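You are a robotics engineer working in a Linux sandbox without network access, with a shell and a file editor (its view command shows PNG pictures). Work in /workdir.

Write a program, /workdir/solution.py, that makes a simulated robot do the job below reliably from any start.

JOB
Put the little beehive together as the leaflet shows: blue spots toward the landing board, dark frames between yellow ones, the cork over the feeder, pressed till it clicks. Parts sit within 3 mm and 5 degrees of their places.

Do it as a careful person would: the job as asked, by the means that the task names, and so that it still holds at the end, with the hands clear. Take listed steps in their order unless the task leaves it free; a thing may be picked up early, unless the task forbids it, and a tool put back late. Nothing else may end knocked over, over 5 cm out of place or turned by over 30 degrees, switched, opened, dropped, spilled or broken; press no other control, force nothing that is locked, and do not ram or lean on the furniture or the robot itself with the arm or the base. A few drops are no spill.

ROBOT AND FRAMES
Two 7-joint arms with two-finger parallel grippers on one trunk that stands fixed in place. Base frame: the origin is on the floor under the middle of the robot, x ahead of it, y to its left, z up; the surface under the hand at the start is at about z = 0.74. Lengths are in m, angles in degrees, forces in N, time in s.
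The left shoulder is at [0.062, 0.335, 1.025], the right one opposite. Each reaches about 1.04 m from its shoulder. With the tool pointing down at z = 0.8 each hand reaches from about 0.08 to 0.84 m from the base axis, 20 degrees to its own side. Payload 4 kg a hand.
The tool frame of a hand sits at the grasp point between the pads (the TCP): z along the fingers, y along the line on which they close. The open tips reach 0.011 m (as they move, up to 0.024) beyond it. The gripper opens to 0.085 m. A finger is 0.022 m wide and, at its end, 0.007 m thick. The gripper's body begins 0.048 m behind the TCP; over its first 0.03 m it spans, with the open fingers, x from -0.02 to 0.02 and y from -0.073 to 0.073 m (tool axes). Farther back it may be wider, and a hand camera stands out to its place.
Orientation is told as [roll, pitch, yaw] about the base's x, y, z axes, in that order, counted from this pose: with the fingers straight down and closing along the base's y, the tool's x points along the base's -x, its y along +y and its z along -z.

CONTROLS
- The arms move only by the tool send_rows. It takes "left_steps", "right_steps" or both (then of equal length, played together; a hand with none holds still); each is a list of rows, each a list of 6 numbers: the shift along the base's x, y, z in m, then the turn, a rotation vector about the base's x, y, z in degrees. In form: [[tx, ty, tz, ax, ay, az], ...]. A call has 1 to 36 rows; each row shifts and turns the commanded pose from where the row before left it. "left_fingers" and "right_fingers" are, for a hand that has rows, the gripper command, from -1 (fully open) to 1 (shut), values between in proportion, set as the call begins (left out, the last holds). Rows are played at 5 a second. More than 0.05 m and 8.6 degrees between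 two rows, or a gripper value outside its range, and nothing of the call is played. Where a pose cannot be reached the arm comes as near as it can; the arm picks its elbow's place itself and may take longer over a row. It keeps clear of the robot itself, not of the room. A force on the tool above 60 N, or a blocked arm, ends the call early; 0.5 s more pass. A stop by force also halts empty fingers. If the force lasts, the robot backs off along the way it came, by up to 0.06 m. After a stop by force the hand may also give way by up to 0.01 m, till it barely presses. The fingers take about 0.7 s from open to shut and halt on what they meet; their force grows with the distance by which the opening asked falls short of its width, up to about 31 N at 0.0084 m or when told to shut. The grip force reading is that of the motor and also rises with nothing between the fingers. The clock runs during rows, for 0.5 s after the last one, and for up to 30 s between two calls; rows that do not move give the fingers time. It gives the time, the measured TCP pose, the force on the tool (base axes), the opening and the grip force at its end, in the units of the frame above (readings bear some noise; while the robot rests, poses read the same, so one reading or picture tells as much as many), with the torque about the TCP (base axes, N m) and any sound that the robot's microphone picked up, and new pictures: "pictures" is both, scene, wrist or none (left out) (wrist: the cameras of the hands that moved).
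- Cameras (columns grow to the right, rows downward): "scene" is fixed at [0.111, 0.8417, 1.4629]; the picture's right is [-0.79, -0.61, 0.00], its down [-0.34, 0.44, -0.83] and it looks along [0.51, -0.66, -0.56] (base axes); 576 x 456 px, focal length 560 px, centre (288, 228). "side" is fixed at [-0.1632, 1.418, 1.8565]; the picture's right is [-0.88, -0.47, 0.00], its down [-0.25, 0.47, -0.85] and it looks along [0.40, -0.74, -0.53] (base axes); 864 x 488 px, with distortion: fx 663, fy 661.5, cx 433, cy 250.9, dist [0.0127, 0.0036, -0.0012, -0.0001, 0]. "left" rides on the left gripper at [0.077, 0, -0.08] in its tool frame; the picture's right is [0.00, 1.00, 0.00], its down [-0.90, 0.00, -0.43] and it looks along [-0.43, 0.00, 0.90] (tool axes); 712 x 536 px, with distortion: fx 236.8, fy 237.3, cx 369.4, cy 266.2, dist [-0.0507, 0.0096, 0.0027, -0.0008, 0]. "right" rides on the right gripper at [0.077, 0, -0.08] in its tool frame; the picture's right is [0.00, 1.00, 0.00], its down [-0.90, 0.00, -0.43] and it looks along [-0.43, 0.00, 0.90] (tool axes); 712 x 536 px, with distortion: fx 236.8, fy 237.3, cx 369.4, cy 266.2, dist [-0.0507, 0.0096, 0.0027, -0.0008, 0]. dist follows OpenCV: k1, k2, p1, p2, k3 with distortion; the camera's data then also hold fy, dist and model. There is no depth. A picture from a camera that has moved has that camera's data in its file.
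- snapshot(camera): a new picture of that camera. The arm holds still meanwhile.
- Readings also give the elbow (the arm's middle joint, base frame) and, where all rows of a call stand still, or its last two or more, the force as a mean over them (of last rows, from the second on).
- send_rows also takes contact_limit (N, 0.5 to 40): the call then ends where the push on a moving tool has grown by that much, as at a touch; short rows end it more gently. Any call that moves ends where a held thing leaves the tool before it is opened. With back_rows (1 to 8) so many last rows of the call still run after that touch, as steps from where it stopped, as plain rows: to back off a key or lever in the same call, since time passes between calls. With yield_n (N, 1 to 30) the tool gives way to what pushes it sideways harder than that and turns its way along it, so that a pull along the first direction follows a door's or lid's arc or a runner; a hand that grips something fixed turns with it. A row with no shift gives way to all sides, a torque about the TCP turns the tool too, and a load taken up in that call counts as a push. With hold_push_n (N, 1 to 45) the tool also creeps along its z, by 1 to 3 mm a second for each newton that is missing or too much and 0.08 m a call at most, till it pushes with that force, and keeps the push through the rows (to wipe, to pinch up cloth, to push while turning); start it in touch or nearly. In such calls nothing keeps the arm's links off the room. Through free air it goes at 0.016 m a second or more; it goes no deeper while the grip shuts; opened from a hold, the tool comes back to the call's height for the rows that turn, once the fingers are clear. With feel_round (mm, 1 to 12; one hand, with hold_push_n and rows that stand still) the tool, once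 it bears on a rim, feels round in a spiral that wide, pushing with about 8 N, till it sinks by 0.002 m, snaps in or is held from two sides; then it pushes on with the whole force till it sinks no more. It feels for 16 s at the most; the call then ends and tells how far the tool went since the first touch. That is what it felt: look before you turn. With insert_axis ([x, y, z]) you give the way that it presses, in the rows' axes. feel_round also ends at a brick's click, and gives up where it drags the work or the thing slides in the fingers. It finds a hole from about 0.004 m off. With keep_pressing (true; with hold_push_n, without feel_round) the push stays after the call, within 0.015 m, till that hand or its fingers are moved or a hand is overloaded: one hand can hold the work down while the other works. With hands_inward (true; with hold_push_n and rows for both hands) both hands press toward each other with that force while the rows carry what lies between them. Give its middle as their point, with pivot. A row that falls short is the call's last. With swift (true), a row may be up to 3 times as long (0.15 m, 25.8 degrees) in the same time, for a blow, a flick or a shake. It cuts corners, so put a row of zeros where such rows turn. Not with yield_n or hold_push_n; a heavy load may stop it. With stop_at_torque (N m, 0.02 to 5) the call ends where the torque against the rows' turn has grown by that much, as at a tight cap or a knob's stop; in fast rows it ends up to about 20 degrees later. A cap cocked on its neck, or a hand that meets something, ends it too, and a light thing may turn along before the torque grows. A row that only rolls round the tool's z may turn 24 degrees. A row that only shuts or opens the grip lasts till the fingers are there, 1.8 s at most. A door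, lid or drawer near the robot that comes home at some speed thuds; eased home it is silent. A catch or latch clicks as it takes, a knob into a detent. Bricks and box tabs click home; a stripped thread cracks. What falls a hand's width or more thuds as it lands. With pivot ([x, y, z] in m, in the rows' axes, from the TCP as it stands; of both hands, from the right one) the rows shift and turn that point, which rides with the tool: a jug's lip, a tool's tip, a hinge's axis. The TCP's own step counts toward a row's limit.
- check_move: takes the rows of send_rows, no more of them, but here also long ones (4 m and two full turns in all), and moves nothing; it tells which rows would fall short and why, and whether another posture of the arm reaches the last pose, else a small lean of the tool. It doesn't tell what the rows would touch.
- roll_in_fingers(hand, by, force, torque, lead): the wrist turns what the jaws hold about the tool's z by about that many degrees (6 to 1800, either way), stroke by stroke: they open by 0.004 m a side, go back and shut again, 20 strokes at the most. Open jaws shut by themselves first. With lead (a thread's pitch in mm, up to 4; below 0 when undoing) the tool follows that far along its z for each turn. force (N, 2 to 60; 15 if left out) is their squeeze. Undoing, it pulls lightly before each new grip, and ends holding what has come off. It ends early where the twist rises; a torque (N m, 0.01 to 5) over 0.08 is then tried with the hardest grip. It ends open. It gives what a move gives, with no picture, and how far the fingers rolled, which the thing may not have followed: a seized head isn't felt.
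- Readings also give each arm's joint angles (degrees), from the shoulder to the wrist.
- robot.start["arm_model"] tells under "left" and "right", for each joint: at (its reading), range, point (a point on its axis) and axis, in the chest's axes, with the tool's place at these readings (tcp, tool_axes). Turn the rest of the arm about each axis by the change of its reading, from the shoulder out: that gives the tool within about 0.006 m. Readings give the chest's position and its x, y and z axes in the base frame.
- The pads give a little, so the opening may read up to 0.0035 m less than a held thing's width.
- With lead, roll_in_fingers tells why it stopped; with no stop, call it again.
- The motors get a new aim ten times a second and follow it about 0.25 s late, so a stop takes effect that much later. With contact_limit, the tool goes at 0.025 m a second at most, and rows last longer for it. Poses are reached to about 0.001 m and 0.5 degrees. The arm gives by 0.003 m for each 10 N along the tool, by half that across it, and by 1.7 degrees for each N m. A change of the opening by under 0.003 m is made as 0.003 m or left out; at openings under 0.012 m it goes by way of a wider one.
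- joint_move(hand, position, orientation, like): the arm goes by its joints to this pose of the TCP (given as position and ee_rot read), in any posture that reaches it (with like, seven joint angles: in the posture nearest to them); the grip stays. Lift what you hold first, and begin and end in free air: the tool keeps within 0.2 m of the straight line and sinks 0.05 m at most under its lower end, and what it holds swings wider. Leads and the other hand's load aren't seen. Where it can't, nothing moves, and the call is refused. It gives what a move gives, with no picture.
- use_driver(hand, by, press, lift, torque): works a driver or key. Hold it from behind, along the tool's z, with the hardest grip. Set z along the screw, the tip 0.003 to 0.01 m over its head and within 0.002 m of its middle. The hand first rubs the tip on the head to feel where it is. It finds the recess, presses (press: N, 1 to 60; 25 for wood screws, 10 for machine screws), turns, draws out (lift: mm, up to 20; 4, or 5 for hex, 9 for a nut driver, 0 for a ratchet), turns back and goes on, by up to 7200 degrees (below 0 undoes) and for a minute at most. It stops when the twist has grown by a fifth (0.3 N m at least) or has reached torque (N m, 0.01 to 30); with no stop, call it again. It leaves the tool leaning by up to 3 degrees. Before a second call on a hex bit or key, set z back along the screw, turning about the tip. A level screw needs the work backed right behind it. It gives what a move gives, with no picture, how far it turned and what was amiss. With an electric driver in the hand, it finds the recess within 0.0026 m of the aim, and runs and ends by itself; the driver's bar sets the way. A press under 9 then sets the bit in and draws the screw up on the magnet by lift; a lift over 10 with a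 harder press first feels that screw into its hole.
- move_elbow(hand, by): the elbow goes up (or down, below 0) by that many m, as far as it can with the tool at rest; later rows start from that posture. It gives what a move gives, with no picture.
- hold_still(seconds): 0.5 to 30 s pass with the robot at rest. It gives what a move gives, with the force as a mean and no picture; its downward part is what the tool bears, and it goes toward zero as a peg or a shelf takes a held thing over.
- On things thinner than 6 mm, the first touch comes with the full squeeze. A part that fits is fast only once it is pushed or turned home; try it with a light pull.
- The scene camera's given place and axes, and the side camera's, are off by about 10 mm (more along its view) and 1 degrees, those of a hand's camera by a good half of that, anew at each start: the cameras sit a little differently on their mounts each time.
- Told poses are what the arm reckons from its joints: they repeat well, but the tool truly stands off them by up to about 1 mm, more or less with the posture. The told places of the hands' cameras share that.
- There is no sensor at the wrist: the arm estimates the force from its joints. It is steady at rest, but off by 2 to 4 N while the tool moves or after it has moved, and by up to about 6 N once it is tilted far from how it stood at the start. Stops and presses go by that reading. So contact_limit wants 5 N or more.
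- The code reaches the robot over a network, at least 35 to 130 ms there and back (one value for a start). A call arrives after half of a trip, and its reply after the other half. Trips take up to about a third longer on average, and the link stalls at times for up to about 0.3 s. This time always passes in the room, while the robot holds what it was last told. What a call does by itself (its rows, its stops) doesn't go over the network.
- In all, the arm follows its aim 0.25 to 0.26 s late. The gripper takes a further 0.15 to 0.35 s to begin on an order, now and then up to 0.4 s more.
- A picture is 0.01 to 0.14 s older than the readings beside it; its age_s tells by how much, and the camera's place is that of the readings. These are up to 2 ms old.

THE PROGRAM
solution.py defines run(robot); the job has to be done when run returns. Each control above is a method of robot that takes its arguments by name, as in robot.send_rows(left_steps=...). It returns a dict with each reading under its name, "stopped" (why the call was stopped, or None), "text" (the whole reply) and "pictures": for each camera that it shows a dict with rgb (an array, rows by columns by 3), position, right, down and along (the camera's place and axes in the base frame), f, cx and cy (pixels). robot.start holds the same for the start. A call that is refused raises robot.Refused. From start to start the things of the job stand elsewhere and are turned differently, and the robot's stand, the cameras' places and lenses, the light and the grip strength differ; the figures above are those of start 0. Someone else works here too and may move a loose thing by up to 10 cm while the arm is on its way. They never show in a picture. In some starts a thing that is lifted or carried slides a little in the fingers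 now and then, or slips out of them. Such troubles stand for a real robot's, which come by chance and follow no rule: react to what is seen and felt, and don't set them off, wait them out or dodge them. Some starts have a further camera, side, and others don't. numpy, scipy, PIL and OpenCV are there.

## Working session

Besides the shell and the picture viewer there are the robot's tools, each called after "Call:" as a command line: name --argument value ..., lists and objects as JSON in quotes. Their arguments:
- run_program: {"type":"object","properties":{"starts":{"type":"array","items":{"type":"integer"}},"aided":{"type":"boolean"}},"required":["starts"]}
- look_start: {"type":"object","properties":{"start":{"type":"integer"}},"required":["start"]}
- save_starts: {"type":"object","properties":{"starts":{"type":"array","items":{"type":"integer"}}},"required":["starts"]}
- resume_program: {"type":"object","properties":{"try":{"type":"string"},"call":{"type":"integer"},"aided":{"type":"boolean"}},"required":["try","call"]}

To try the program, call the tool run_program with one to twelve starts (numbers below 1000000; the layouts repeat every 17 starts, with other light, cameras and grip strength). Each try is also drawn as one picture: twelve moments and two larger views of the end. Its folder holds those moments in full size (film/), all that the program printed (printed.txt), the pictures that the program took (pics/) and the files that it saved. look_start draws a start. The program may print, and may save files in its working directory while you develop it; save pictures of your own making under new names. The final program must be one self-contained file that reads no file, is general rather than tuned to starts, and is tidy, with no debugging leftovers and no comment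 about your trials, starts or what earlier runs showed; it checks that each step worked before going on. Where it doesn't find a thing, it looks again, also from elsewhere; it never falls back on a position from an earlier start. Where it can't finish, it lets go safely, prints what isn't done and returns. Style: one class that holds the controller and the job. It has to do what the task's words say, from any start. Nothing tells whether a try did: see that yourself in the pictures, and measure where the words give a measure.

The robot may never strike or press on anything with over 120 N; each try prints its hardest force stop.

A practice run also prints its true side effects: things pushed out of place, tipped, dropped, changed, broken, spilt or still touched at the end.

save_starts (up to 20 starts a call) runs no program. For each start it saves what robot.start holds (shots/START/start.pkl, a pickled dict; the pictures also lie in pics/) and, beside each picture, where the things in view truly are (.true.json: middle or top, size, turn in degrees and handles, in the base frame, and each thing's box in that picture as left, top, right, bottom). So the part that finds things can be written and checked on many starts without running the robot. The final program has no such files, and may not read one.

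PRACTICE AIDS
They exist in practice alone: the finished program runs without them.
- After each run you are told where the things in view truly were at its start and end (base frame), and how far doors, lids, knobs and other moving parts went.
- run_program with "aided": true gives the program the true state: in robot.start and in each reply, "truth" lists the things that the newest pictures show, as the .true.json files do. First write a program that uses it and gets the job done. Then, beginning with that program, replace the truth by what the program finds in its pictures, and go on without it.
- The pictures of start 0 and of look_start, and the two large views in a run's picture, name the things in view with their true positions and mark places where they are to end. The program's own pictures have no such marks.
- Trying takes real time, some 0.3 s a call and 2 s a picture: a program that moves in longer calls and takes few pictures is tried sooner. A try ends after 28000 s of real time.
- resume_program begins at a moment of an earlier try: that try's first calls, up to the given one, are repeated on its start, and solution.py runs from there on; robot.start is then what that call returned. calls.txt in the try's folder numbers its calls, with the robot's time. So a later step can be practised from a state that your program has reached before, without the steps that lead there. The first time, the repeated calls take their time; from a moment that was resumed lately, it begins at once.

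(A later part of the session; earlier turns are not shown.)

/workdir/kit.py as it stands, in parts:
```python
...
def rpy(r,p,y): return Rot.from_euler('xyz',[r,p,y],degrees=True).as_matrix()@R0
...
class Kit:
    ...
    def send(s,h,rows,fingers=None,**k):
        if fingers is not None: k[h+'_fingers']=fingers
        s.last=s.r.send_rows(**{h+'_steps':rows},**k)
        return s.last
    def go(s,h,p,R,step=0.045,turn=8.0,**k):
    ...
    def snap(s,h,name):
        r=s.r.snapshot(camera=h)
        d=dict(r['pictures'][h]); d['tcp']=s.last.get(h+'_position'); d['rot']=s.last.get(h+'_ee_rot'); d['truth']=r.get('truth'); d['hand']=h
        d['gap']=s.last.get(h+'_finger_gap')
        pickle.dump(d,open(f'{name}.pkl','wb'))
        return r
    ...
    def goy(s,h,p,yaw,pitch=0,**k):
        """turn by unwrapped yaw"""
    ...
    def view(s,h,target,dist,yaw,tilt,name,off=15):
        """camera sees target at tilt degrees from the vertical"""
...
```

View /workdir/pics/s1.png

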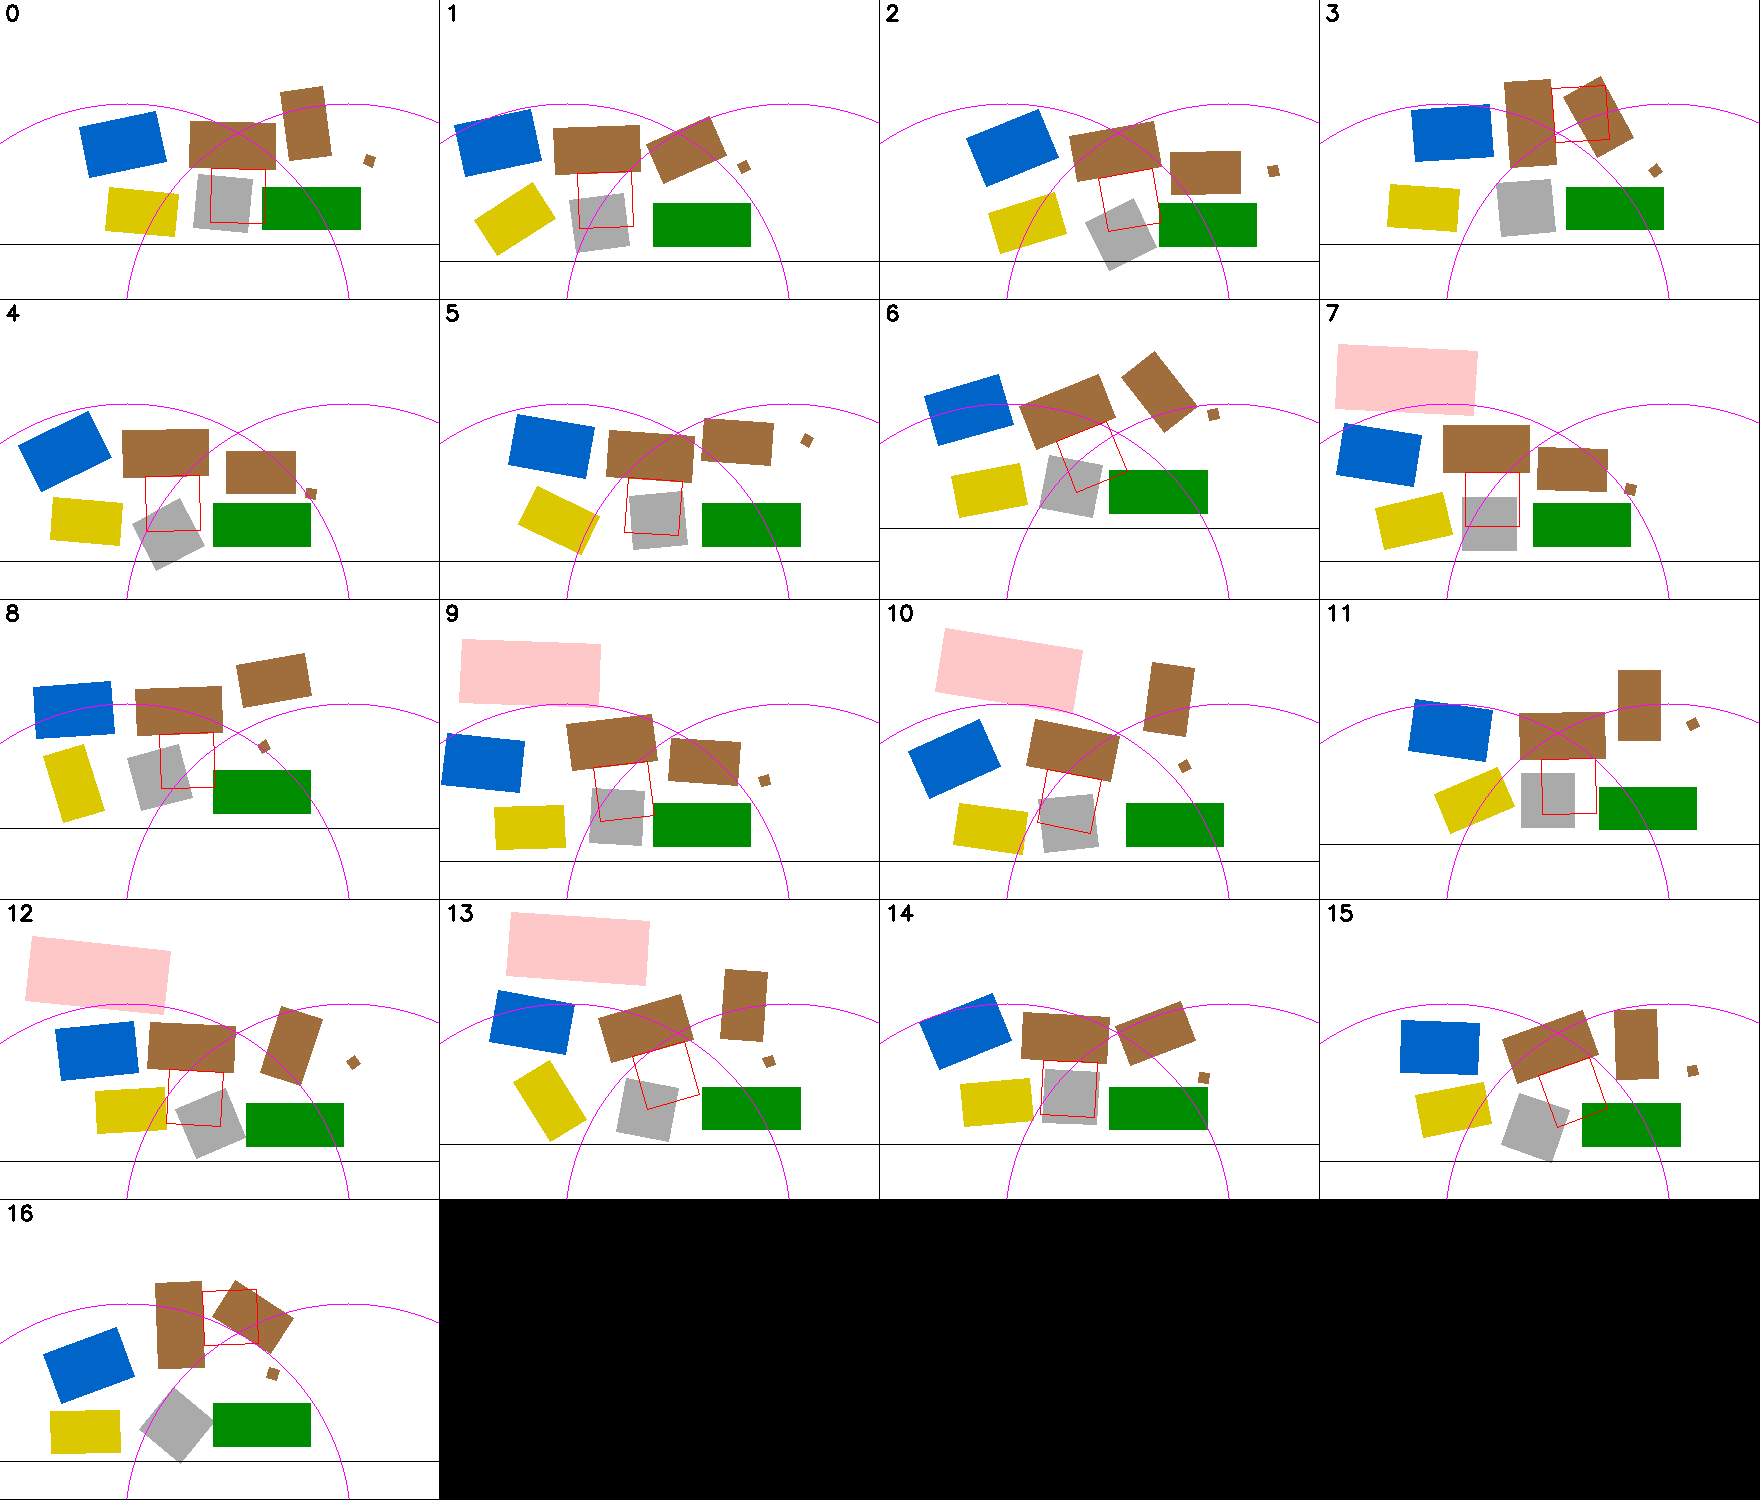

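```bash
cd /workdir; cat >> kit.py <<'E'
def ik(h,p,R):
    sg=1 if h=='left' else -1
    S=np.array([.06,.335*sg,1.0247]); d=np.array(p)-.3095*R[:,2]-S; L=min(np.linalg.norm(d),.7349); a,b=.4208,.3144
    az=np.arctan2(d[1],d[0]); q4=np.arccos((L*L-a*a-b*b)/(2*a*b)); q2=np.arctan2(np.hypot(d[0],d[1]),d[2])-np.arctan2(b*np.sin(q4),a+b*np.cos(q4))
    R4=Rot.from_euler('ZY',[az,q2+q4]).as_matrix()
    e=Rot.from_matrix(R4.T@R@np.diag([-1,-1,1.])).as_euler('ZYZ')
    return np.degrees([-sg*az,q2,0,q4,sg*e[0],e[1],sg*e[2]])
def jm(k,h,p,yaw,pitch=0):
    R=rpy(0,pitch,yaw); q=ik(h,p,R)
    k.last=k.r.joint_move(hand=h,position=list(p),orientation=[0,pitch,(yaw+180)%360-180],like=q.tolist())
    if not hasattr(k,'yaw'): k.yaw={'left':0,'right':0}; k.pit={'left':0,'right':0}
    k.yaw[h]=yaw; k.pit[h]=pitch
    print('jm',h,q.round(1),k.last[h+'_joint angles'],k.last[h+'_position'],k.last[h+'_ee_rot'],k.last['stopped'],k.last['t'])
E
cat > solution.py <<'E'
import sys; sys.path.insert(0,'/workdir')
from kit import *
Z=[[0.]*6]
def run(robot):
    k=Kit(robot); h='left'
    def tr():
        r=robot.snapshot(camera='left'); print('   ',[(t['centre'],t['yaw']) for t in r['truth'] if t['name']=='hive floor'], k.last['left_position'],k.last['left_ee_rot'],k.last['left_force'],k.last['left_torque'],k.last['stopped'],k.last['t'])
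    jm(k,'right',[0.35,-0.5,1.05],-200)
    jm(k,h,[0.5,0.2,1.05],180)
    k.goy(h,[0.592,-0.01,0.81],190)
    k.goy(h,[0.592,-0.01,0.77],190,contact_limit=6); tr()
    r=k.send(h,Z*5,hold_push_n=15); print(r['text']); tr()
    k.send(h,[[0,0.004,0,0,0,0]]*10,hold_push_n=15); tr()
    k.send(h,[[-0.004,0,0,0,0,0]]*10,hold_push_n=15); tr()
    k.send(h,[[0,0,0,0,0,-1]]*15,hold_push_n=15); tr()
    k.send(h,[[0.004,0,0,0,0,-1]]*15,hold_push_n=15); tr()
    k.send(h,[[-0.004,0,0,0,0,-2]]*15,hold_push_n=15); tr()
    k.send(h,[[0.004,0.002,0,0,0,-1]]*15,hold_push_n=6); tr()
    k.send(h,[[0,0,0.02,0,0,0]]*5); tr()
E
```

```text
(no output)
```

Call:
run_program --starts '[2]' --aided true

```text
start 2: the program ran to its end; ended at 43 s after 21 calls; force stops 0; side effects: none; picture: runs/006_start2/film.png
truly, at the start (base frame, m): hive floor middle [0.592, 0.008, 0.756], turned -80.0 degrees; floor slide middle [0.34, -0.01, 0.752], turned -154.0 degrees; hive body middle [0.375, 0.274, 0.791], turned -73.0 degrees; honey frame middle [0.37, -0.167, 0.793], turned -90.0 degrees; brood frame middle [0.37, -0.252, 0.793], turned -90.0 degrees; brood frame middle [0.37, -0.377, 0.793], turned -90.0 degrees; honey frame middle [0.37, -0.335, 0.793], turned -90.0 degrees; queen excluder middle [0.37, -0.293, 0.794], turned -90.0 degrees; hive feeder middle [0.37, -0.209, 0.794], turned -90.0 degrees; inner cover middle [0.528, -0.266, 0.755], turned -89.0 degrees; hive roof middle [0.603, 0.32, 0.778], turned 112.0 degrees; feed cork middle [0.533, -0.471, 0.752], turned 98.0 degrees
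truly, at the end (base frame, m): hive floor middle [0.584, 0.035, 0.756], turned -101.0 degrees; floor slide middle [0.34, -0.01, 0.752], turned -154.0 degrees; hive body middle [0.375, 0.274, 0.791], turned -73.0 degrees; honey frame middle [0.37, -0.167, 0.793], turned -90.0 degrees; brood frame middle [0.37, -0.252, 0.793], turned -90.0 degrees; brood frame middle [0.37, -0.377, 0.793], turned -90.0 degrees; honey frame middle [0.37, -0.335, 0.793], turned -90.0 degrees; queen excluder middle [0.37, -0.293, 0.794], turned -90.0 degrees; hive feeder middle [0.37, -0.209, 0.794], turned -90.0 degrees; inner cover middle [0.528, -0.266, 0.755], turned -89.0 degrees; hive roof middle [0.603, 0.32, 0.778], turned 112.0 degrees; feed cork middle [0.533, -0.471, 0.752], turned 98.0 degrees; leaflet middle [0.849, 0.274, 0.873], turned -94.0 degrees
   0.77 ] 190 0 err 12.6mm 0.1deg stopped in row 1 (left hand): the force on the tool changed by as much as was asked; the commanded pose now lies on the row's line, as far along as the tool got F [0.9, 0.2, 1.5] J [33.7, 58.2, 2.9, 61.1, -2.9, 60.8, -40.7] t 20.7
    [([0.592, 0.008, 0.756], -80.0)] [0.5919, -0.0106, 0.7826] [0.0, -0.1, -170.1] [0.9, 0.2, 1.5] [0.12, 0.04, 0.15] stopped in row 1 (left hand): the force on the tool changed by as much as was asked; the commanded pose now lies on the row's line, as far along as the tool got 20.7
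t: 22.4
left_position: [0.5922, -0.0111, 0.7824]
left_ee_rot: [-0.1, 0.1, -170.1]
left_force: [-3.6, 2.7, 15.2]
left_mean force: [-3.17, 2.67, 12.46]
left_torque: [0.31, 0.18, 0.1]
left_finger_gap: 0.0855
left_grip_force: 0.4
left_joint angles: [33.9, 58.3, 3.1, 60.9, -2.9, 60.8, -40.8]
left_elbow: [0.3602, 0.1351, 1.245]
right_position: [0.3497, -0.4996, 1.0502]
right_ee_rot: [0.1, 0.1, 159.9]
right_force: [-1.3, -0.6, -1.6]
right_mean force: [-1.21, -0.53, -1.55]
right_torque: [-0.02, -0.02, 0.18]
right_finger_gap: 0.0851
right_grip_force: 0.1
right_joint angles: [-25.1, 4.3, 5.8, 101.3, -0.4, 74.2, 10.9]
right_elbow: [0.0869, -0.349, 1.4441]
left joints allow a turn about the tool's z of: [250.0, -160.0]
chest position: [-0.0004, 0.0, 1.0248]
chest axes: [[1.0, 0.0, 0.0004], [0.0, 1.0, -0.0001], [-0.0004, 0.0001, 1.0]]
    [([0.592, 0.008, 0.756], -80.0)] [0.5922, -0.0111, 0.7824] [-0.1, 0.1, -170.1] [-3.6, 2.7, 15.2] [0.31, 0.18, 0.1] None 22.4
    [([0.596, 0.026, 0.756], -79.0)] [0.5946, 0.0217, 0.7814] [1.4, 0.2, -170.1] [-2.0, -4.8, 15.9] [-0.4, -0.25, 0.14] None 25.1
    [([0.563, 0.03, 0.756], -79.0)] [0.5576, 0.0275, 0.7811] [0.7, 0.7, -170.0] [5.2, 0.2, 14.0] [0.0, 0.45, 0.08] None 27.8
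    [([0.563, 0.03, 0.756], -79.0)] [0.5541, 0.0276, 0.7795] [0.2, 0.3, 175.7] [-0.6, 0.9, 15.7] [-0.06, 0.21, 0.4] None 31.5
    [([0.613, 0.03, 0.756], -89.0)] [0.6135, 0.0274, 0.7784] [0.2, 0.3, 160.3] [-3.3, 0.5, 13.9] [-0.04, 0.05, 0.04] None 35.2
    [([0.574, 0.029, 0.756], -97.0)] [0.5594, 0.0265, 0.7784] [-0.6, 0.9, 130.3] [5.4, -1.8, 15.7] [0.26, 0.04, 0.15] None 38.9
    [([0.584, 0.035, 0.756], -101.0)] [0.5765, 0.0387, 0.7829] [0.5, 0.1, 123.7] [0.4, 0.6, 3.7] [0.13, 0.16, 0.02] stopped in row 8 (left hand): the held thing left the tool; the commanded pose is now the measured one 41.2
    [([0.584, 0.035, 0.756], -101.0)] [0.577, 0.0396, 0.8819] [0.6, 0.2, 123.7] [0.1, 1.0, 0.0] [-0.09, -0.14, -0.01] None 42.9
```

```bash
cd /workdir; cat > solution.py <<'E'
import sys; sys.path.insert(0,'/workdir')
from kit import *
Z=[[0.]*6]
def run(robot):
    k=Kit(robot); h='left'
    def fl():
        r=robot.snapshot(camera='scene'); t=[t for t in r['truth'] if t['name']=='hive floor'][0]
        a=np.radians(t['yaw']); return np.array([t['centre'][0]+.0185*np.cos(a),t['centre'][1]+.0185*np.sin(a),t['yaw']])
    jm(k,'right',[0.35,-0.5,1.05],-200)
    jm(k,h,[0.5,0.2,1.05],180)
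    f=fl()
    for N,fing in [(8,-1),(25,-1),(15,1),(15,-.7)]:
        k.goy(h,[f[0],f[1],0.81],f[2]+270,left_fingers=fing)
        k.goy(h,[f[0],f[1],0.77],f[2]+270,contact_limit=6)
        k.send(h,Z*6,hold_push_n=N)
        for d in ([-.05,0,0],[.05,0,0],[0,.04,0],[0,-.04,0],[-.05,0,-12],[.05,0,12]):
            p0=np.r_[k.last['left_position'][:2],k.last['left_ee_rot'][2]]
            k.send(h,[[d[0]/15,d[1]/15,0,0,0,d[2]/15]]*15,hold_push_n=N)
            g=fl(); p1=np.r_[k.last['left_position'][:2],k.last['left_ee_rot'][2]]
            print(N,fing,d,'hand',((p1-p0)*[1e3,1e3,1]).round(0),'floor',((g-f)*[1e3,1e3,1]).round(0),k.last['left_position'][2],k.last['left_ee_rot'],k.last['left_force'],k.last['left_finger_gap'],k.last['stopped']); f=g
        k.send(h,[[0,0,0.01,0,0,0]]*3); k.yaw[h]=k.last['left_ee_rot'][2]%360; f=fl()
E
```

```text
(no output)
```

Call:
run_program --starts '[2]' --aided true

```text
start 2: the program ran to its end; ended at 128 s after 71 calls; force stops 0; side effects: none; picture: runs/007_start2/film.png
truly, at the start (base frame, m): hive floor middle [0.592, 0.008, 0.756], turned -80.0 degrees; floor slide middle [0.34, -0.01, 0.752], turned -154.0 degrees; hive body middle [0.375, 0.274, 0.791], turned -73.0 degrees; honey frame middle [0.37, -0.167, 0.793], turned -90.0 degrees; brood frame middle [0.37, -0.252, 0.793], turned -90.0 degrees; brood frame middle [0.37, -0.377, 0.793], turned -90.0 degrees; honey frame middle [0.37, -0.335, 0.793], turned -90.0 degrees; queen excluder middle [0.37, -0.293, 0.794], turned -90.0 degrees; hive feeder middle [0.37, -0.209, 0.794], turned -90.0 degrees; inner cover middle [0.528, -0.266, 0.755], turned -89.0 degrees; hive roof middle [0.603, 0.32, 0.778], turned 112.0 degrees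; feed cork middle [0.533, -0.471, 0.752], turned 98.0 degrees
truly, at the end (base frame, m): hive floor middle [0.652, -0.045, 0.756], turned -91.0 degrees; floor slide middle [0.34, -0.01, 0.752], turned -154.0 degrees; hive body middle [0.375, 0.274, 0.791], turned -73.0 degrees; honey frame middle [0.37, -0.167, 0.793], turned -90.0 degrees; brood frame middle [0.37, -0.252, 0.793], turned -90.0 degrees; brood frame middle [0.37, -0.377, 0.793], turned -90.0 degrees; honey frame middle [0.37, -0.335, 0.793], turned -90.0 degrees; queen excluder middle [0.37, -0.293, 0.794], turned -90.0 degrees; hive feeder middle [0.37, -0.209, 0.794], turned -90.0 degrees; inner cover middle [0.526, -0.276, 0.755], turned -92.0 degrees; hive roof middle [0.603, 0.32, 0.778], turned 112.0 degrees; feed cork middle [0.533, -0.471, 0.752], turned 98.0 degrees; leaflet middle [0.849, 0.274, 0.873], turned -94.0 degrees
s now the measured one
25 -1 [0.05, 0, 12] hand [51. -4. 12.] floor [ 45. -10.   5.] 0.781 [2.3, 2.0, -162.0] [-6.4, 2.3, 24.5] 0.0866 None
go left [ 0.6462 -0.028   0.81  ] 193.0 0 err 0.5mm 0.4deg None F [-0.4, 1.6, -0.2] J [32.7, 64.9, 4.5, 40.3, -4.1, 74.4, -42.7] t 72.2
go left [ 0.6462 -0.028   0.77  ] 193.0 0 err 25.8mm 0.4deg stopped in row 2 (left hand): the force on the tool changed by as much as was asked; the commanded pose now lies on the row's line, as far along as the tool got F [-1.3, 0.4, 2.4] J [32.7, 66.5, 4.5, 39.5, -4.2, 74.4, -42.7] t 73.9
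15 1 [-0.05, 0, 0] hand [-45.  -2.   0.] floor [-41.  -3.  -6.] 0.7957 [0.4, 0.3, -167.0] [1.9, 0.5, 18.0] 0.0 None
15 1 [0.05, 0, 0] hand [48. -1. -0.] floor [47. -1. -1.] 0.7955 [0.4, 0.1, -167.1] [-1.1, 0.2, 15.1] 0.0 None
15 1 [0, 0.04, 0] hand [ 0. 41.  0.] floor [ 1. 35.  1.] 0.7957 [0.5, 0.3, -166.9] [-0.8, -1.9, 16.1] 0.0 None
15 1 [0, -0.04, 0] hand [  0. -34.   0.] floor [ -0. -32.  -1.] 0.7958 [-0.2, 0.2, -166.9] [0.7, 7.5, 16.0] 0.0 None
15 1 [-0.05, 0, -12] hand [-48.  -5. -12.] floor [-46.  -5.  -8.] 0.7957 [0.3, 0.7, -179.3] [1.6, 2.0, 16.0] 0.0 None
15 1 [0.05, 0, 12] hand [46. -3. 12.] floor [44. -2.  6.] 0.7957 [0.5, 0.2, -167.2] [-3.2, -1.0, 15.5] 0.0 None
go left [ 0.6513 -0.0365  0.81  ] 184.0 0 err 0.7mm 0.4deg None F [0.8, 0.5, -0.4] J [32.3, 67.7, 3.0, 34.2, -3.1, 78.5, -34.5] t 100.6
go left [ 0.6513 -0.0365  0.77  ] 184.0 0 err 17.2mm 0.1deg stopped in row 2 (left hand): the force on the tool changed by as much as was asked; the commanded pose now lies on the row's line, as far along as the tool got F [0.0, 0.5, 0.9] J [32.6, 68.7, 3.1, 36.2, -2.9, 75.2, -34.7] t 102.5
15 -0.7 [-0.05, 0, 0] hand [-42.  -0.   0.] floor [-39.  -2.   1.] 0.7873 [0.4, 0.8, -175.9] [0.5, 1.2, -0.5] 0.0736 stopped in row 15 (left hand): the held thing left the tool; the commanded pose is now the measured one
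15 -0.7 [0.05, 0, 0] hand [49. -3.  0.] floor [44. -7. -4.] 0.7872 [0.7, 0.8, -175.9] [-6.0, 2.3, 13.9] 0.0718 None
15 -0.7 [0, 0.04, 0] hand [ 4. 35.  0.] floor [2. 9. 0.] 0.7868 [2.3, 1.4, -175.9] [1.5, -5.9, 14.7] 0.0722 None
15 -0.7 [0, -0.04, 0] hand [  0. -29.   0.] floor [ -1. -17.   0.] 0.7875 [-0.2, 1.2, -175.8] [-1.1, 5.5, 14.2] 0.0718 None
15 -0.7 [-0.05, 0, -12] hand [-48.  -5. 348.] floor [-45.  -8.  -7.] 0.7871 [0.8, 1.5, 172.4] [2.3, 0.6, 15.8] 0.0722 None
15 -0.7 [0.05, 0, 12] hand [  43.   -0. -349.] floor [40. -2.  5.] 0.7865 [0.4, 0.7, -176.2] [-8.5, 4.0, 15.6] 0.0725 None
```

```bash
cd /workdir; cut -c1-190 runs/007_start2/printed.txt
```

```text
jm right [-29.6   4.2   0.  101.4  -0.   74.3   9.6] [-25.2, 4.3, 5.8, 101.3, -0.4, 74.3, 10.9] [0.35, -0.4997, 1.05] [0.1, 0.1, 159.8] None 7.5
jm left [ 17.1  21.1   0.   79.5   0.   79.4 -17.1] [17.4, 20.8, 1.6, 80.0, -0.6, 79.2, -15.7] [0.4999, 0.2004, 1.0501] [0.0, 0.0, 179.9] None 15.8
go left [ 0.5952 -0.0102  0.81  ] 190.0 0 err 0.8mm 0.2deg None F [1.0, -0.2, 0.8] J [33.7, 56.7, 3.1, 59.1, -2.9, 64.5, -40.9] t 18.7
go left [ 0.5952 -0.0102  0.77  ] 190.0 0 err 12.6mm 0.2deg stopped in row 1 (left hand): the force on the tool changed by as much as was asked; the commanded pose now lies on the row's line
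8 -1 [-0.05, 0, 0] hand [-45.   0.   0.] floor [-39.  -3.   0.] 0.7822 [0.4, 0.4, -169.8] [3.2, 1.1, 7.9] 0.0858 None
8 -1 [0.05, 0, 0] hand [44. -1. -0.] floor [44.  0.  0.] 0.7823 [0.0, 0.0, -169.9] [-4.1, 0.9, 7.5] 0.0858 None
8 -1 [0, 0.04, 0] hand [ 2. 37. -0.] floor [ 3. 18.  0.] 0.7817 [0.8, 0.1, -170.0] [0.9, -4.2, 8.0] 0.0866 None
8 -1 [0, -0.04, 0] hand [ 1. -5.  0.] floor [ 0. -1.  0.] 0.7827 [-0.4, 0.0, -169.9] [-1.5, 1.2, 1.2] 0.0855 stopped in row 6 (left hand): the held thing left the tool; the commanded pose is
8 -1 [-0.05, 0, -12] hand [-46.  -1. 348.] floor [-32.  -3.  -4.] 0.7825 [0.0, 0.3, 178.6] [3.0, -1.8, 7.4] 0.0855 None
8 -1 [0.05, 0, 12] hand [  47.    0. -349.] floor [40.  3.  5.] 0.7823 [0.0, 0.1, -170.1] [-0.5, 1.2, 8.0] 0.0855 None
go left [0.6105 0.0038 0.81  ] 191.0 0 err 0.9mm 0.3deg None F [-0.1, 1.0, 0.1] J [32.1, 57.6, 3.6, 57.1, -3.1, 65.6, -40.0] t 45.5
go left [0.6105 0.0038 0.77  ] 191.0 0 err 12.7mm 0.2deg stopped in row 1 (left hand): the force on the tool changed by as much as was asked; the commanded pose now lies on the row's line, a
25 -1 [-0.05, 0, 0] hand [-38.   0.   0.] floor [-33.  -3.   0.] 0.7816 [0.9, 1.2, -169.0] [11.2, 0.0, 24.7] 0.0873 None
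25 -1 [0.05, 0, 0] hand [34. -3.  0.] floor [34. -2. -1.] 0.7805 [0.0, 0.0, -169.0] [-13.5, 2.7, 26.6] 0.0881 None
25 -1 [0, 0.04, 0] hand [ 7. 14. -0.] floor [ 7. 13.  0.] 0.7836 [2.1, 0.4, -169.2] [0.6, 0.0, 3.2] 0.0855 stopped in row 10 (left hand): the held thing left the tool; the commanded pose is 
25 -1 [0, -0.04, 0] hand [  3. -38.   0.] floor [ -1. -20.   0.] 0.7818 [1.0, 0.7, -169.2] [-3.7, 9.1, 25.3] 0.0866 None
25 -1 [-0.05, 0, -12] hand [-12.  -5.  -5.] floor [-16. -10.  -2.] 0.7824 [2.3, 1.6, -173.8] [-1.2, 0.2, 2.7] 0.0858 stopped in row 8 (left hand): the held thing left the tool; the commanded
25 -1 [0.05, 0, 12] hand [51. -4. 12.] floor [ 45. -10.   5.] 0.781 [2.3, 2.0, -162.0] [-6.4, 2.3, 24.5] 0.0866 None
go left [ 0.6462 -0.028   0.81  ] 193.0 0 err 0.5mm 0.4deg None F [-0.4, 1.6, -0.2] J [32.7, 64.9, 4.5, 40.3, -4.1, 74.4, -42.7] t 72.2
go left [ 0.6462 -0.028   0.77  ] 193.0 0 err 25.8mm 0.4deg stopped in row 2 (left hand): the force on the tool changed by as much as was asked; the commanded pose now lies on the row's line
15 1 [-0.05, 0, 0] hand [-45.  -2.   0.] floor [-41.  -3.  -6.] 0.7957 [0.4, 0.3, -167.0] [1.9, 0.5, 18.0] 0.0 None
15 1 [0.05, 0, 0] hand [48. -1. -0.] floor [47. -1. -1.] 0.7955 [0.4, 0.1, -167.1] [-1.1, 0.2, 15.1] 0.0 None
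15 1 [0, 0.04, 0] hand [ 0. 41.  0.] floor [ 1. 35.  1.] 0.7957 [0.5, 0.3, -166.9] [-0.8, -1.9, 16.1] 0.0 None
15 1 [0, -0.04, 0] hand [  0. -34.   0.] floor [ -0. -32.  -1.] 0.7958 [-0.2, 0.2, -166.9] [0.7, 7.5, 16.0] 0.0 None
15 1 [-0.05, 0, -12] hand [-48.  -5. -12.] floor [-46.  -5.  -8.] 0.7957 [0.3, 0.7, -179.3] [1.6, 2.0, 16.0] 0.0 None
15 1 [0.05, 0, 12] hand [46. -3. 12.] floor [44. -2.  6.] 0.7957 [0.5, 0.2, -167.2] [-3.2, -1.0, 15.5] 0.0 None
go left [ 0.6513 -0.0365  0.81  ] 184.0 0 err 0.7mm 0.4deg None F [0.8, 0.5, -0.4] J [32.3, 67.7, 3.0, 34.2, -3.1, 78.5, -34.5] t 100.6
go left [ 0.6513 -0.0365  0.77  ] 184.0 0 err 17.2mm 0.1deg stopped in row 2 (left hand): the force on the tool changed by as much as was asked; the commanded pose now lies on the row's line
15 -0.7 [-0.05, 0, 0] hand [-42.  -0.   0.] floor [-39.  -2.   1.] 0.7873 [0.4, 0.8, -175.9] [0.5, 1.2, -0.5] 0.0736 stopped in row 15 (left hand): the held thing left the tool; the commande
15 -0.7 [0.05, 0, 0] hand [49. -3.  0.] floor [44. -7. -4.] 0.7872 [0.7, 0.8, -175.9] [-6.0, 2.3, 13.9] 0.0718 None
15 -0.7 [0, 0.04, 0] hand [ 4. 35.  0.] floor [2. 9. 0.] 0.7868 [2.3, 1.4, -175.9] [1.5, -5.9, 14.7] 0.0722 None
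15 -0.7 [0, -0.04, 0] hand [  0. -29.   0.] floor [ -1. -17.   0.] 0.7875 [-0.2, 1.2, -175.8] [-1.1, 5.5, 14.2] 0.0718 None
15 -0.7 [-0.05, 0, -12] hand [-48.  -5. 348.] floor [-45.  -8.  -7.] 0.7871 [0.8, 1.5, 172.4] [2.3, 0.6, 15.8] 0.0722 None
15 -0.7 [0.05, 0, 12] hand [  43.   -0. -349.] floor [40. -2.  5.] 0.7865 [0.4, 0.7, -176.2] [-8.5, 4.0, 15.6] 0.0725 None
```

```bash
cd /workdir; cat > solution.py <<'E'
import sys; sys.path.insert(0,'/workdir')
from kit import *
def cmd(g): return float(np.clip(1-g/0.0425,-1,1))
Z=[[0.]*6]
def run(robot):
    k=Kit(robot); h='left'
    jm(k,'left',[0.45,0.4,1.05],180)
    jm(k,'right',[0.45,-0.2,1.05],200)
    k.view('right',[0.538,-0.044,0.75],0.2,270,0,'rc_0')
    k.view('right',[0.538,-0.044,0.75],0.2,180,10,'rc_1')
    k.view('right',[0.538,-0.044,0.75],0.25,130,0,'rc_3')
    k.view('right',[0.538,-0.044,0.75],0.2,90,30,'rc_2')
    def away(): k.goy('right',[0.42,-0.42,1.1],100,-40)
    away()
    for g in (0.085,0.06,0.04,0.03,0.02,0.012,0):
        k.send('left',Z*6,cmd(g)); print(g,k.last['left_finger_gap'],k.last['left_grip_force']); k.snap('left','gap%d'%(g*1000))
    def loc(x,y,yaw,u,v): 
        a=np.radians(yaw); return [x+u*np.cos(a)-v*np.sin(a),y+u*np.sin(a)+v*np.cos(a)]
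    jobs=[('slide',loc(.3826,.2075,-90.25,0,-.077),.74+.004+.024,179.75,.035,0.16),
          ('body',loc(.3813,.4379,-77.1,0,.061),.74+.089+.024,102.9,.03,0.2),
          ('honey',[.37,.0325],.74+.086+.024,180,.024,0.15),
          ('feeder',[.37,-.0096],.74+.086+.024,180,.024,0.15),
          ('excl',[.37,-.0935],.74+.086+.024,180,.024,0.15),
          ('cover',loc(.5383,-.045,-92.56,-.01,0),.74+.016+.024,87.44,.04,0.17),
          ('cork',[.4772,-.2208],.74+.010+.024,90,.05,0.12),
          ('roof',[.5814,.5413],.74+.061+.024,80.87,.04,0.2)]
    for name,xy,z,yaw,op,dist in jobs:
        top=0.96 if name in('cover','cork') else 1.0
        k.goy(h,[*xy,top],yaw,0,left_fingers=cmd(op))
        k.goy(h,[*xy,z+.02],yaw)
        k.goy(h,[*xy,z],yaw,contact_limit=8)
        k.snap(h,name+'_pre')
        k.send(h,Z*6,1.0); print('gripped',name,k.last['left_finger_gap'],k.last['left_grip_force'],k.last['left_force'])
        k.goy(h,[*xy,z+.02],yaw); k.snap(h,name+'_lift')
        k.goy(h,[*xy,top],yaw)
        r=robot.hold_still(seconds=1); print(name,'WEIGHT',r['left_mean force'],r['left_torque'],r['left_finger_gap'])
        r=k.snap(h,name+'_held'); print([t for t in r.get('truth',[]) if t['foot_top_z'][0]>.76])
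        k.goy(h,[.45,-.05+dist,1.08],yaw)
        k.goy('right',[0.45,-0.09-dist*0.1,1.075],90,-70)
        k.snap('right',name+'_side')
        if name!='body':
            R=Rot.from_euler('x',-40,degrees=True).as_matrix()@rpy(0,0,yaw)
            k.go(h,[.45,-.05+dist,1.05],R); k.send(h,Z*2)
            k.snap('right',name+'_under')
            k.go(h,[.45,-.05+dist,1.08],rpy(0,0,yaw))
        away()
        k.goy(h,[*xy,top],yaw); k.snap(h,name+'_back')
        k.goy(h,[*xy,z+.02],yaw)
        k.goy(h,[*xy,z],yaw,contact_limit=8)
        k.send(h,Z*5,cmd(op)); k.goy(h,[*xy,top],yaw)
E
```

```text
(no output)
```

Call:
run_program --starts '[7]' --aided true

```text
start 7: the program ran to its end; ended at 343 s after 220 calls; force stops 1, the hardest at 60 N; side effects: none; picture: runs/008_start7/film.png
truly, at the start (base frame, m): hive floor middle [0.6, 0.217, 0.756], turned -90.0 degrees; floor slide middle [0.373, 0.208, 0.752], turned -90.0 degrees; hive body middle [0.381, 0.438, 0.791], turned -77.0 degrees; honey frame middle [0.37, 0.033, 0.793], turned -90.0 degrees; brood frame middle [0.37, -0.052, 0.793], turned -90.0 degrees; brood frame middle [0.37, -0.177, 0.793], turned -90.0 degrees; honey frame middle [0.37, -0.135, 0.793], turned -90.0 degrees; queen excluder middle [0.37, -0.093, 0.794], turned -90.0 degrees; hive feeder middle [0.37, -0.009, 0.794], turned -90.0 degrees; inner cover middle [0.538, -0.044, 0.755], turned -92.0 degrees; hive roof middle [0.581, 0.542, 0.778], turned -99.0 degrees; feed cork middle [0.477, -0.22, 0.752], turned -100.0 degrees; leaflet middle [0.809, 0.46, 0.873], turned -93.0 degrees
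truly, at the end (base frame, m): hive floor middle [0.6, 0.217, 0.756], turned -90.0 degrees; floor slide middle [0.372, 0.208, 0.752], turned -90.0 degrees; hive body middle [0.381, 0.438, 0.791], turned -77.0 degrees; honey frame middle [0.377, 0.036, 0.791], turned -90.0 degrees; brood frame middle [0.37, -0.052, 0.793], turned -90.0 degrees; brood frame middle [0.37, -0.177, 0.793], turned -90.0 degrees; honey frame middle [0.37, -0.135, 0.793], turned -90.0 degrees; queen excluder middle [0.37, -0.093, 0.794], turned -90.0 degrees; hive feeder middle [0.371, -0.01, 0.794], turned -90.0 degrees; inner cover middle [0.539, -0.044, 0.755], turned -92.0 degrees; hive roof middle [0.581, 0.542, 0.778], turned -99.0 degrees; feed cork middle [0.477, -0.221, 0.752], turned -100.0 degrees; leaflet middle [0.809, 0.46, 0.873], turned -93.0 degrees
2deg stopped in row 1 (left hand): the force on the tool changed by as much as was asked; the commanded pose now lies on the row's line, as far along as the tool got F [-0.6, 0.9, 0.9] J [55.5, 67.6, 9.4, 38.7, -8.9, 74.1, 40.4] t 298.6
go left [ 0.4772 -0.2208  0.96  ] 90 0 err 11.8mm 0.8deg None F [0.6, 1.7, -0.3] J [54.6, 64.2, 8.6, 14.5, -7.9, 101.7, 38.4] t 303.0
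go left [0.5814 0.5413 1.    ] 80.87 0 err 0.8mm 0.2deg None F [1.5, 0.7, 0.4] J [-15.6, 37.1, 13.5, 62.9, -8.4, 81.1, 126.9] t 308.2
go left [0.5814 0.5413 0.845 ] 80.87 0 err 0.6mm 0.4deg None F [1.6, 1.6, 0.2] J [-15.1, 45.0, 12.5, 78.0, -10.1, 57.9, 128.5] t 310.0
go left [0.5814 0.5413 0.825 ] 80.87 0 err 0.6mm 0.2deg None F [0.9, 1.6, 0.7] J [-15.8, 46.6, 11.7, 79.0, -10.6, 55.4, 129.1] t 311.8
gripped roof 0.0181 36.0 [0.5, 1.5, 0.6]
go left [0.5814 0.5413 0.845 ] 80.87 0 err 1.1mm 0.4deg None F [1.7, 1.7, -4.9] J [-16.0, 45.1, 11.6, 77.7, -9.9, 58.2, 129.1] t 315.6
go left [0.5814 0.5413 1.    ] 80.87 0 err 0.8mm 0.3deg None F [1.0, 0.2, -3.5] J [-15.1, 36.9, 13.8, 63.1, -8.0, 80.9, 126.5] t 317.5
roof WEIGHT [0.9, 0.21, -3.48] [0.02, 0.25, -0.07] 0.0181
[{'name': 'hive roof', 'centre': [0.581, 0.542, 0.953], 'size': [0.236, 0.156, 0.076], 'yaw': -99.0, 'tilt': 0, 'foot_top_z': [0.914, 0.993]}]
go left [0.45 0.15 1.08] 80.87 0 err 0.7mm 0.2deg None F [1.2, 1.2, -3.3] J [26.9, 16.1, 3.5, 81.0, -1.1, 82.9, 75.9] t 322.4
go right [ 0.45  -0.11   1.075] 90 -70 err 1.0mm 0.3deg None F [0.6, -0.9, -1.6] J [-3.4, 24.9, 9.6, 111.3, -70.3, 86.4, -42.4] t 325.0
go left [0.45 0.15 1.05] [-7.6 39.4 78.2] err 0.8mm 0.3deg None F [0.5, 1.7, -4.0] J [-0.4, 15.2, 2.9, 101.7, -43.0, 71.9, 119.7] t 326.7
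go left [0.45 0.15 1.08] [ 0.   0.  80.9] err 0.6mm 0.5deg None F [0.6, 1.2, -3.9] J [27.9, 16.0, 4.8, 81.3, -1.6, 82.5, 75.7] t 329.7
go right [ 0.42 -0.42  1.1 ] 100 -40 err 0.7mm 0.5deg None F [0.9, 0.9, -1.8] J [-22.1, 26.2, 22.7, 77.5, -33.7, 111.3, -37.1] t 332.3
go left [0.5814 0.5413 1.    ] 80.87 0 err 0.5mm 0.5deg None F [0.9, -0.3, -5.6] J [-15.7, 36.6, 12.8, 63.5, -7.5, 80.2, 126.3] t 335.5
go left [0.5814 0.5413 0.845 ] 80.87 0 err 0.4mm 0.5deg None F [0.6, 1.0, -4.6] J [-15.3, 45.2, 12.4, 77.6, -9.9, 58.5, 128.9] t 337.5
go left [0.5814 0.5413 0.825 ] 80.87 0 err 0.4mm 0.3deg None F [1.5, 2.3, -3.3] J [-16.0, 46.7, 11.7, 78.5, -10.5, 56.0, 129.0] t 339.2
go left [0.5814 0.5413 1.    ] 80.87 0 err 1.2mm 0.3deg None F [0.6, -0.5, -0.1] J [-15.6, 36.7, 13.4, 63.3, -8.3, 80.7, 126.8] t 343.2
```

```bash
cd /workdir; grep -v "None F" runs/008_start7/printed.txt | cut -c1-250; grep -E "err ([2-9]|[0-9][0-9]+)\." runs/008_start7/printed.txt | cut -c1-150
```

```text
jm left [-9.5 12.4  0.  91.6  0.  76.   9.5] [-9.6, 12.4, 1.1, 91.7, -0.4, 75.7, 10.8] [0.4502, 0.3997, 1.0495] [0.1, 0.2, 179.9] None 8.4
jm right [19.1 14.7  0.  88.6 -0.  76.7  0.9] [16.4, 14.6, -2.3, 88.8, 0.5, 76.6, 1.1] [0.4501, -0.2003, 1.0496] [-0.1, 0.0, -160.1] None 16.3
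0.085 0.0853 0.0
0.06 0.0605 0.1
0.04 0.0403 0.1
0.03 0.0304 0.0
0.02 0.0204 0.1
0.012 0.0124 0.0
0 0.0 25.9
gripped slide 0.0141 35.3 [2.1, 1.7, 1.7]
slide WEIGHT [-0.37, 1.82, -0.32] [-0.22, 0.12, -0.15] 0.0141
[{'name': 'floor slide', 'centre': [0.372, 0.208, 0.984], 'size': [0.164, 0.16, 0.024], 'yaw': -91.0, 'tilt': 0, 'foot_top_z': [0.971, 0.996]}]
gripped body 0.0061 34.8 [0.7, 0.2, 2.0]
body WEIGHT [1.11, 0.62, -1.17] [0.0, 0.08, 0.03] 0.0061
[{'name': 'hive body', 'centre': [0.382, 0.437, 0.937], 'size': [0.21, 0.128, 0.103], 'yaw': -77.0, 'tilt': 1, 'foot_top_z': [0.884, 0.989]}]
gripped honey 0.008 35.9 [-0.6, -0.3, 0.5]
go left [0.37   0.0325 0.87  ] 180 0 err 0.7mm 0.4deg stopped in row 3 (left hand): the held thing left the tool; the commanded pose is now the measured one F [-0.3, 0.7, 1.7] J [68.3, 31.3, 35.6, 105.7, -22.7, 50.1, -22.0] t 136.5
honey WEIGHT [-0.39, 0.67, 0.7] [-0.15, 0.04, -0.05] 0.0
[]
go left [0.37   0.0325 0.85  ] 180 0 err 9.9mm 0.1deg stopped in row 1 (left hand): the force on the tool changed by as much as was asked; the commanded pose now lies on the row's line, as far along as the tool got F [-0.4, -0.2, 1.9] J [66.9, 32.1, 
gripped feeder 0.008 36.1 [0.7, 0.0, 0.5]
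feeder WEIGHT [0.66, -0.49, -0.2] [-0.03, 0.19, -0.03] 0.008
[{'name': 'hive feeder', 'centre': [0.37, -0.01, 0.944], 'size': [0.032, 0.114, 0.088], 'yaw': -90.0, 'tilt': 0, 'foot_top_z': [0.9, 0.988]}]
go left [ 0.37   -0.0096  0.85  ] 180 0 err 4.4mm 0.2deg stopped in row 2 (left hand): the force on the tool changed by as much as was asked; the commanded pose now lies on the row's line, as far along as the tool got F [0.7, 0.9, 1.1] J [68.3, 35.5,
gripped excl 0.008 36.2 [0.7, -1.3, 0.3]
excl WEIGHT [1.36, 1.13, 0.94] [-0.18, 0.19, 0.02] 0.008
[{'name': 'queen excluder', 'centre': [0.37, -0.093, 0.944], 'size': [0.01, 0.114, 0.088], 'yaw': -90.0, 'tilt': 0, 'foot_top_z': [0.899, 0.988]}]
go left [ 0.37   -0.0935  0.85  ] 180 0 err 5.1mm 0.3deg stopped in row 2 (left hand): the force on the tool changed by as much as was asked; the commanded pose now lies on the row's line, as far along as the tool got F [0.9, 1.1, 0.6] J [71.1, 42.0,
gripped cover 0.016 35.7 [0.4, 1.6, 2.1]
cover WEIGHT [0.46, 0.38, -1.39] [0.04, 0.2, 0.03] 0.016
[{'name': 'inner cover', 'centre': [0.539, -0.044, 0.935], 'size': [0.21, 0.128, 0.03], 'yaw': -92.0, 'tilt': 0, 'foot_top_z': [0.919, 0.951]}]
go left [ 0.4772 -0.2208  0.794 ] 90 0 err 2.8mm 0.6deg stopped in row 7 (left hand): the force on the tool passed its limit at 60 N (the readings are from after the stop); the commanded pose is now the measured one F [1.3, 1.8, 0.5] J [55.5, 67.6, 1
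go left [ 0.4772 -0.2208  0.774 ] 90 0 err 22.3mm 0.4deg stopped in row 1 (left hand): the force on the tool changed by as much as was asked; the commanded pose now lies on the row's line, as far along as the tool got F [1.2, 1.4, 1.3] J [55.3, 67.4,
gripped cork 0.0 29.0 [-0.1, 1.1, -0.5]
cork WEIGHT [-0.4, -0.11, -0.1] [0.0, -0.08, -0.02] 0.0
[]
go left [ 0.4772 -0.2208  0.774 ] 90 0 err 13.8mm 0.2deg stopped in row 1 (left hand): the force on the tool changed by as much as was asked; the commanded pose now lies on the row's line, as far along as the tool got F [-0.6, 0.9, 0.9] J [55.5, 67.6
gripped roof 0.0181 36.0 [0.5, 1.5, 0.6]
roof WEIGHT [0.9, 0.21, -3.48] [0.02, 0.25, -0.07] 0.0181
[{'name': 'hive roof', 'centre': [0.581, 0.542, 0.953], 'size': [0.236, 0.156, 0.076], 'yaw': -99.0, 'tilt': 0, 'foot_top_z': [0.914, 0.993]}]
go left [0.37   0.0325 0.85  ] 180 0 err 9.9mm 0.1deg stopped in row 1 (left hand): the force on the tool changed by as much as was asked; the command
go left [ 0.37   -0.0096  0.85  ] 180 0 err 4.4mm 0.2deg stopped in row 2 (left hand): the force on the tool changed by as much as was asked; the comm
go left [ 0.37   -0.0935  0.85  ] 180 0 err 5.1mm 0.3deg stopped in row 2 (left hand): the force on the tool changed by as much as was asked; the comm
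go left [ 0.4772 -0.2208  0.794 ] 90 0 err 2.8mm 0.6deg stopped in row 7 (left hand): the force on the tool passed its limit at 60 N (the readings are
go left [ 0.4772 -0.2208  0.774 ] 90 0 err 22.3mm 0.4deg stopped in row 1 (left hand): the force on the tool changed by as much as was asked; the comm
go left [ 0.4772 -0.2208  0.774 ] 90 0 err 13.8mm 0.2deg stopped in row 1 (left hand): the force on the tool changed by as much as was asked; the comm
go left [ 0.4772 -0.2208  0.96  ] 90 0 err 11.8mm 0.8deg None F [0.6, 1.7, -0.3] J [54.6, 64.2, 8.6, 14.5, -7.9, 101.7, 38.4] t 303.0
```

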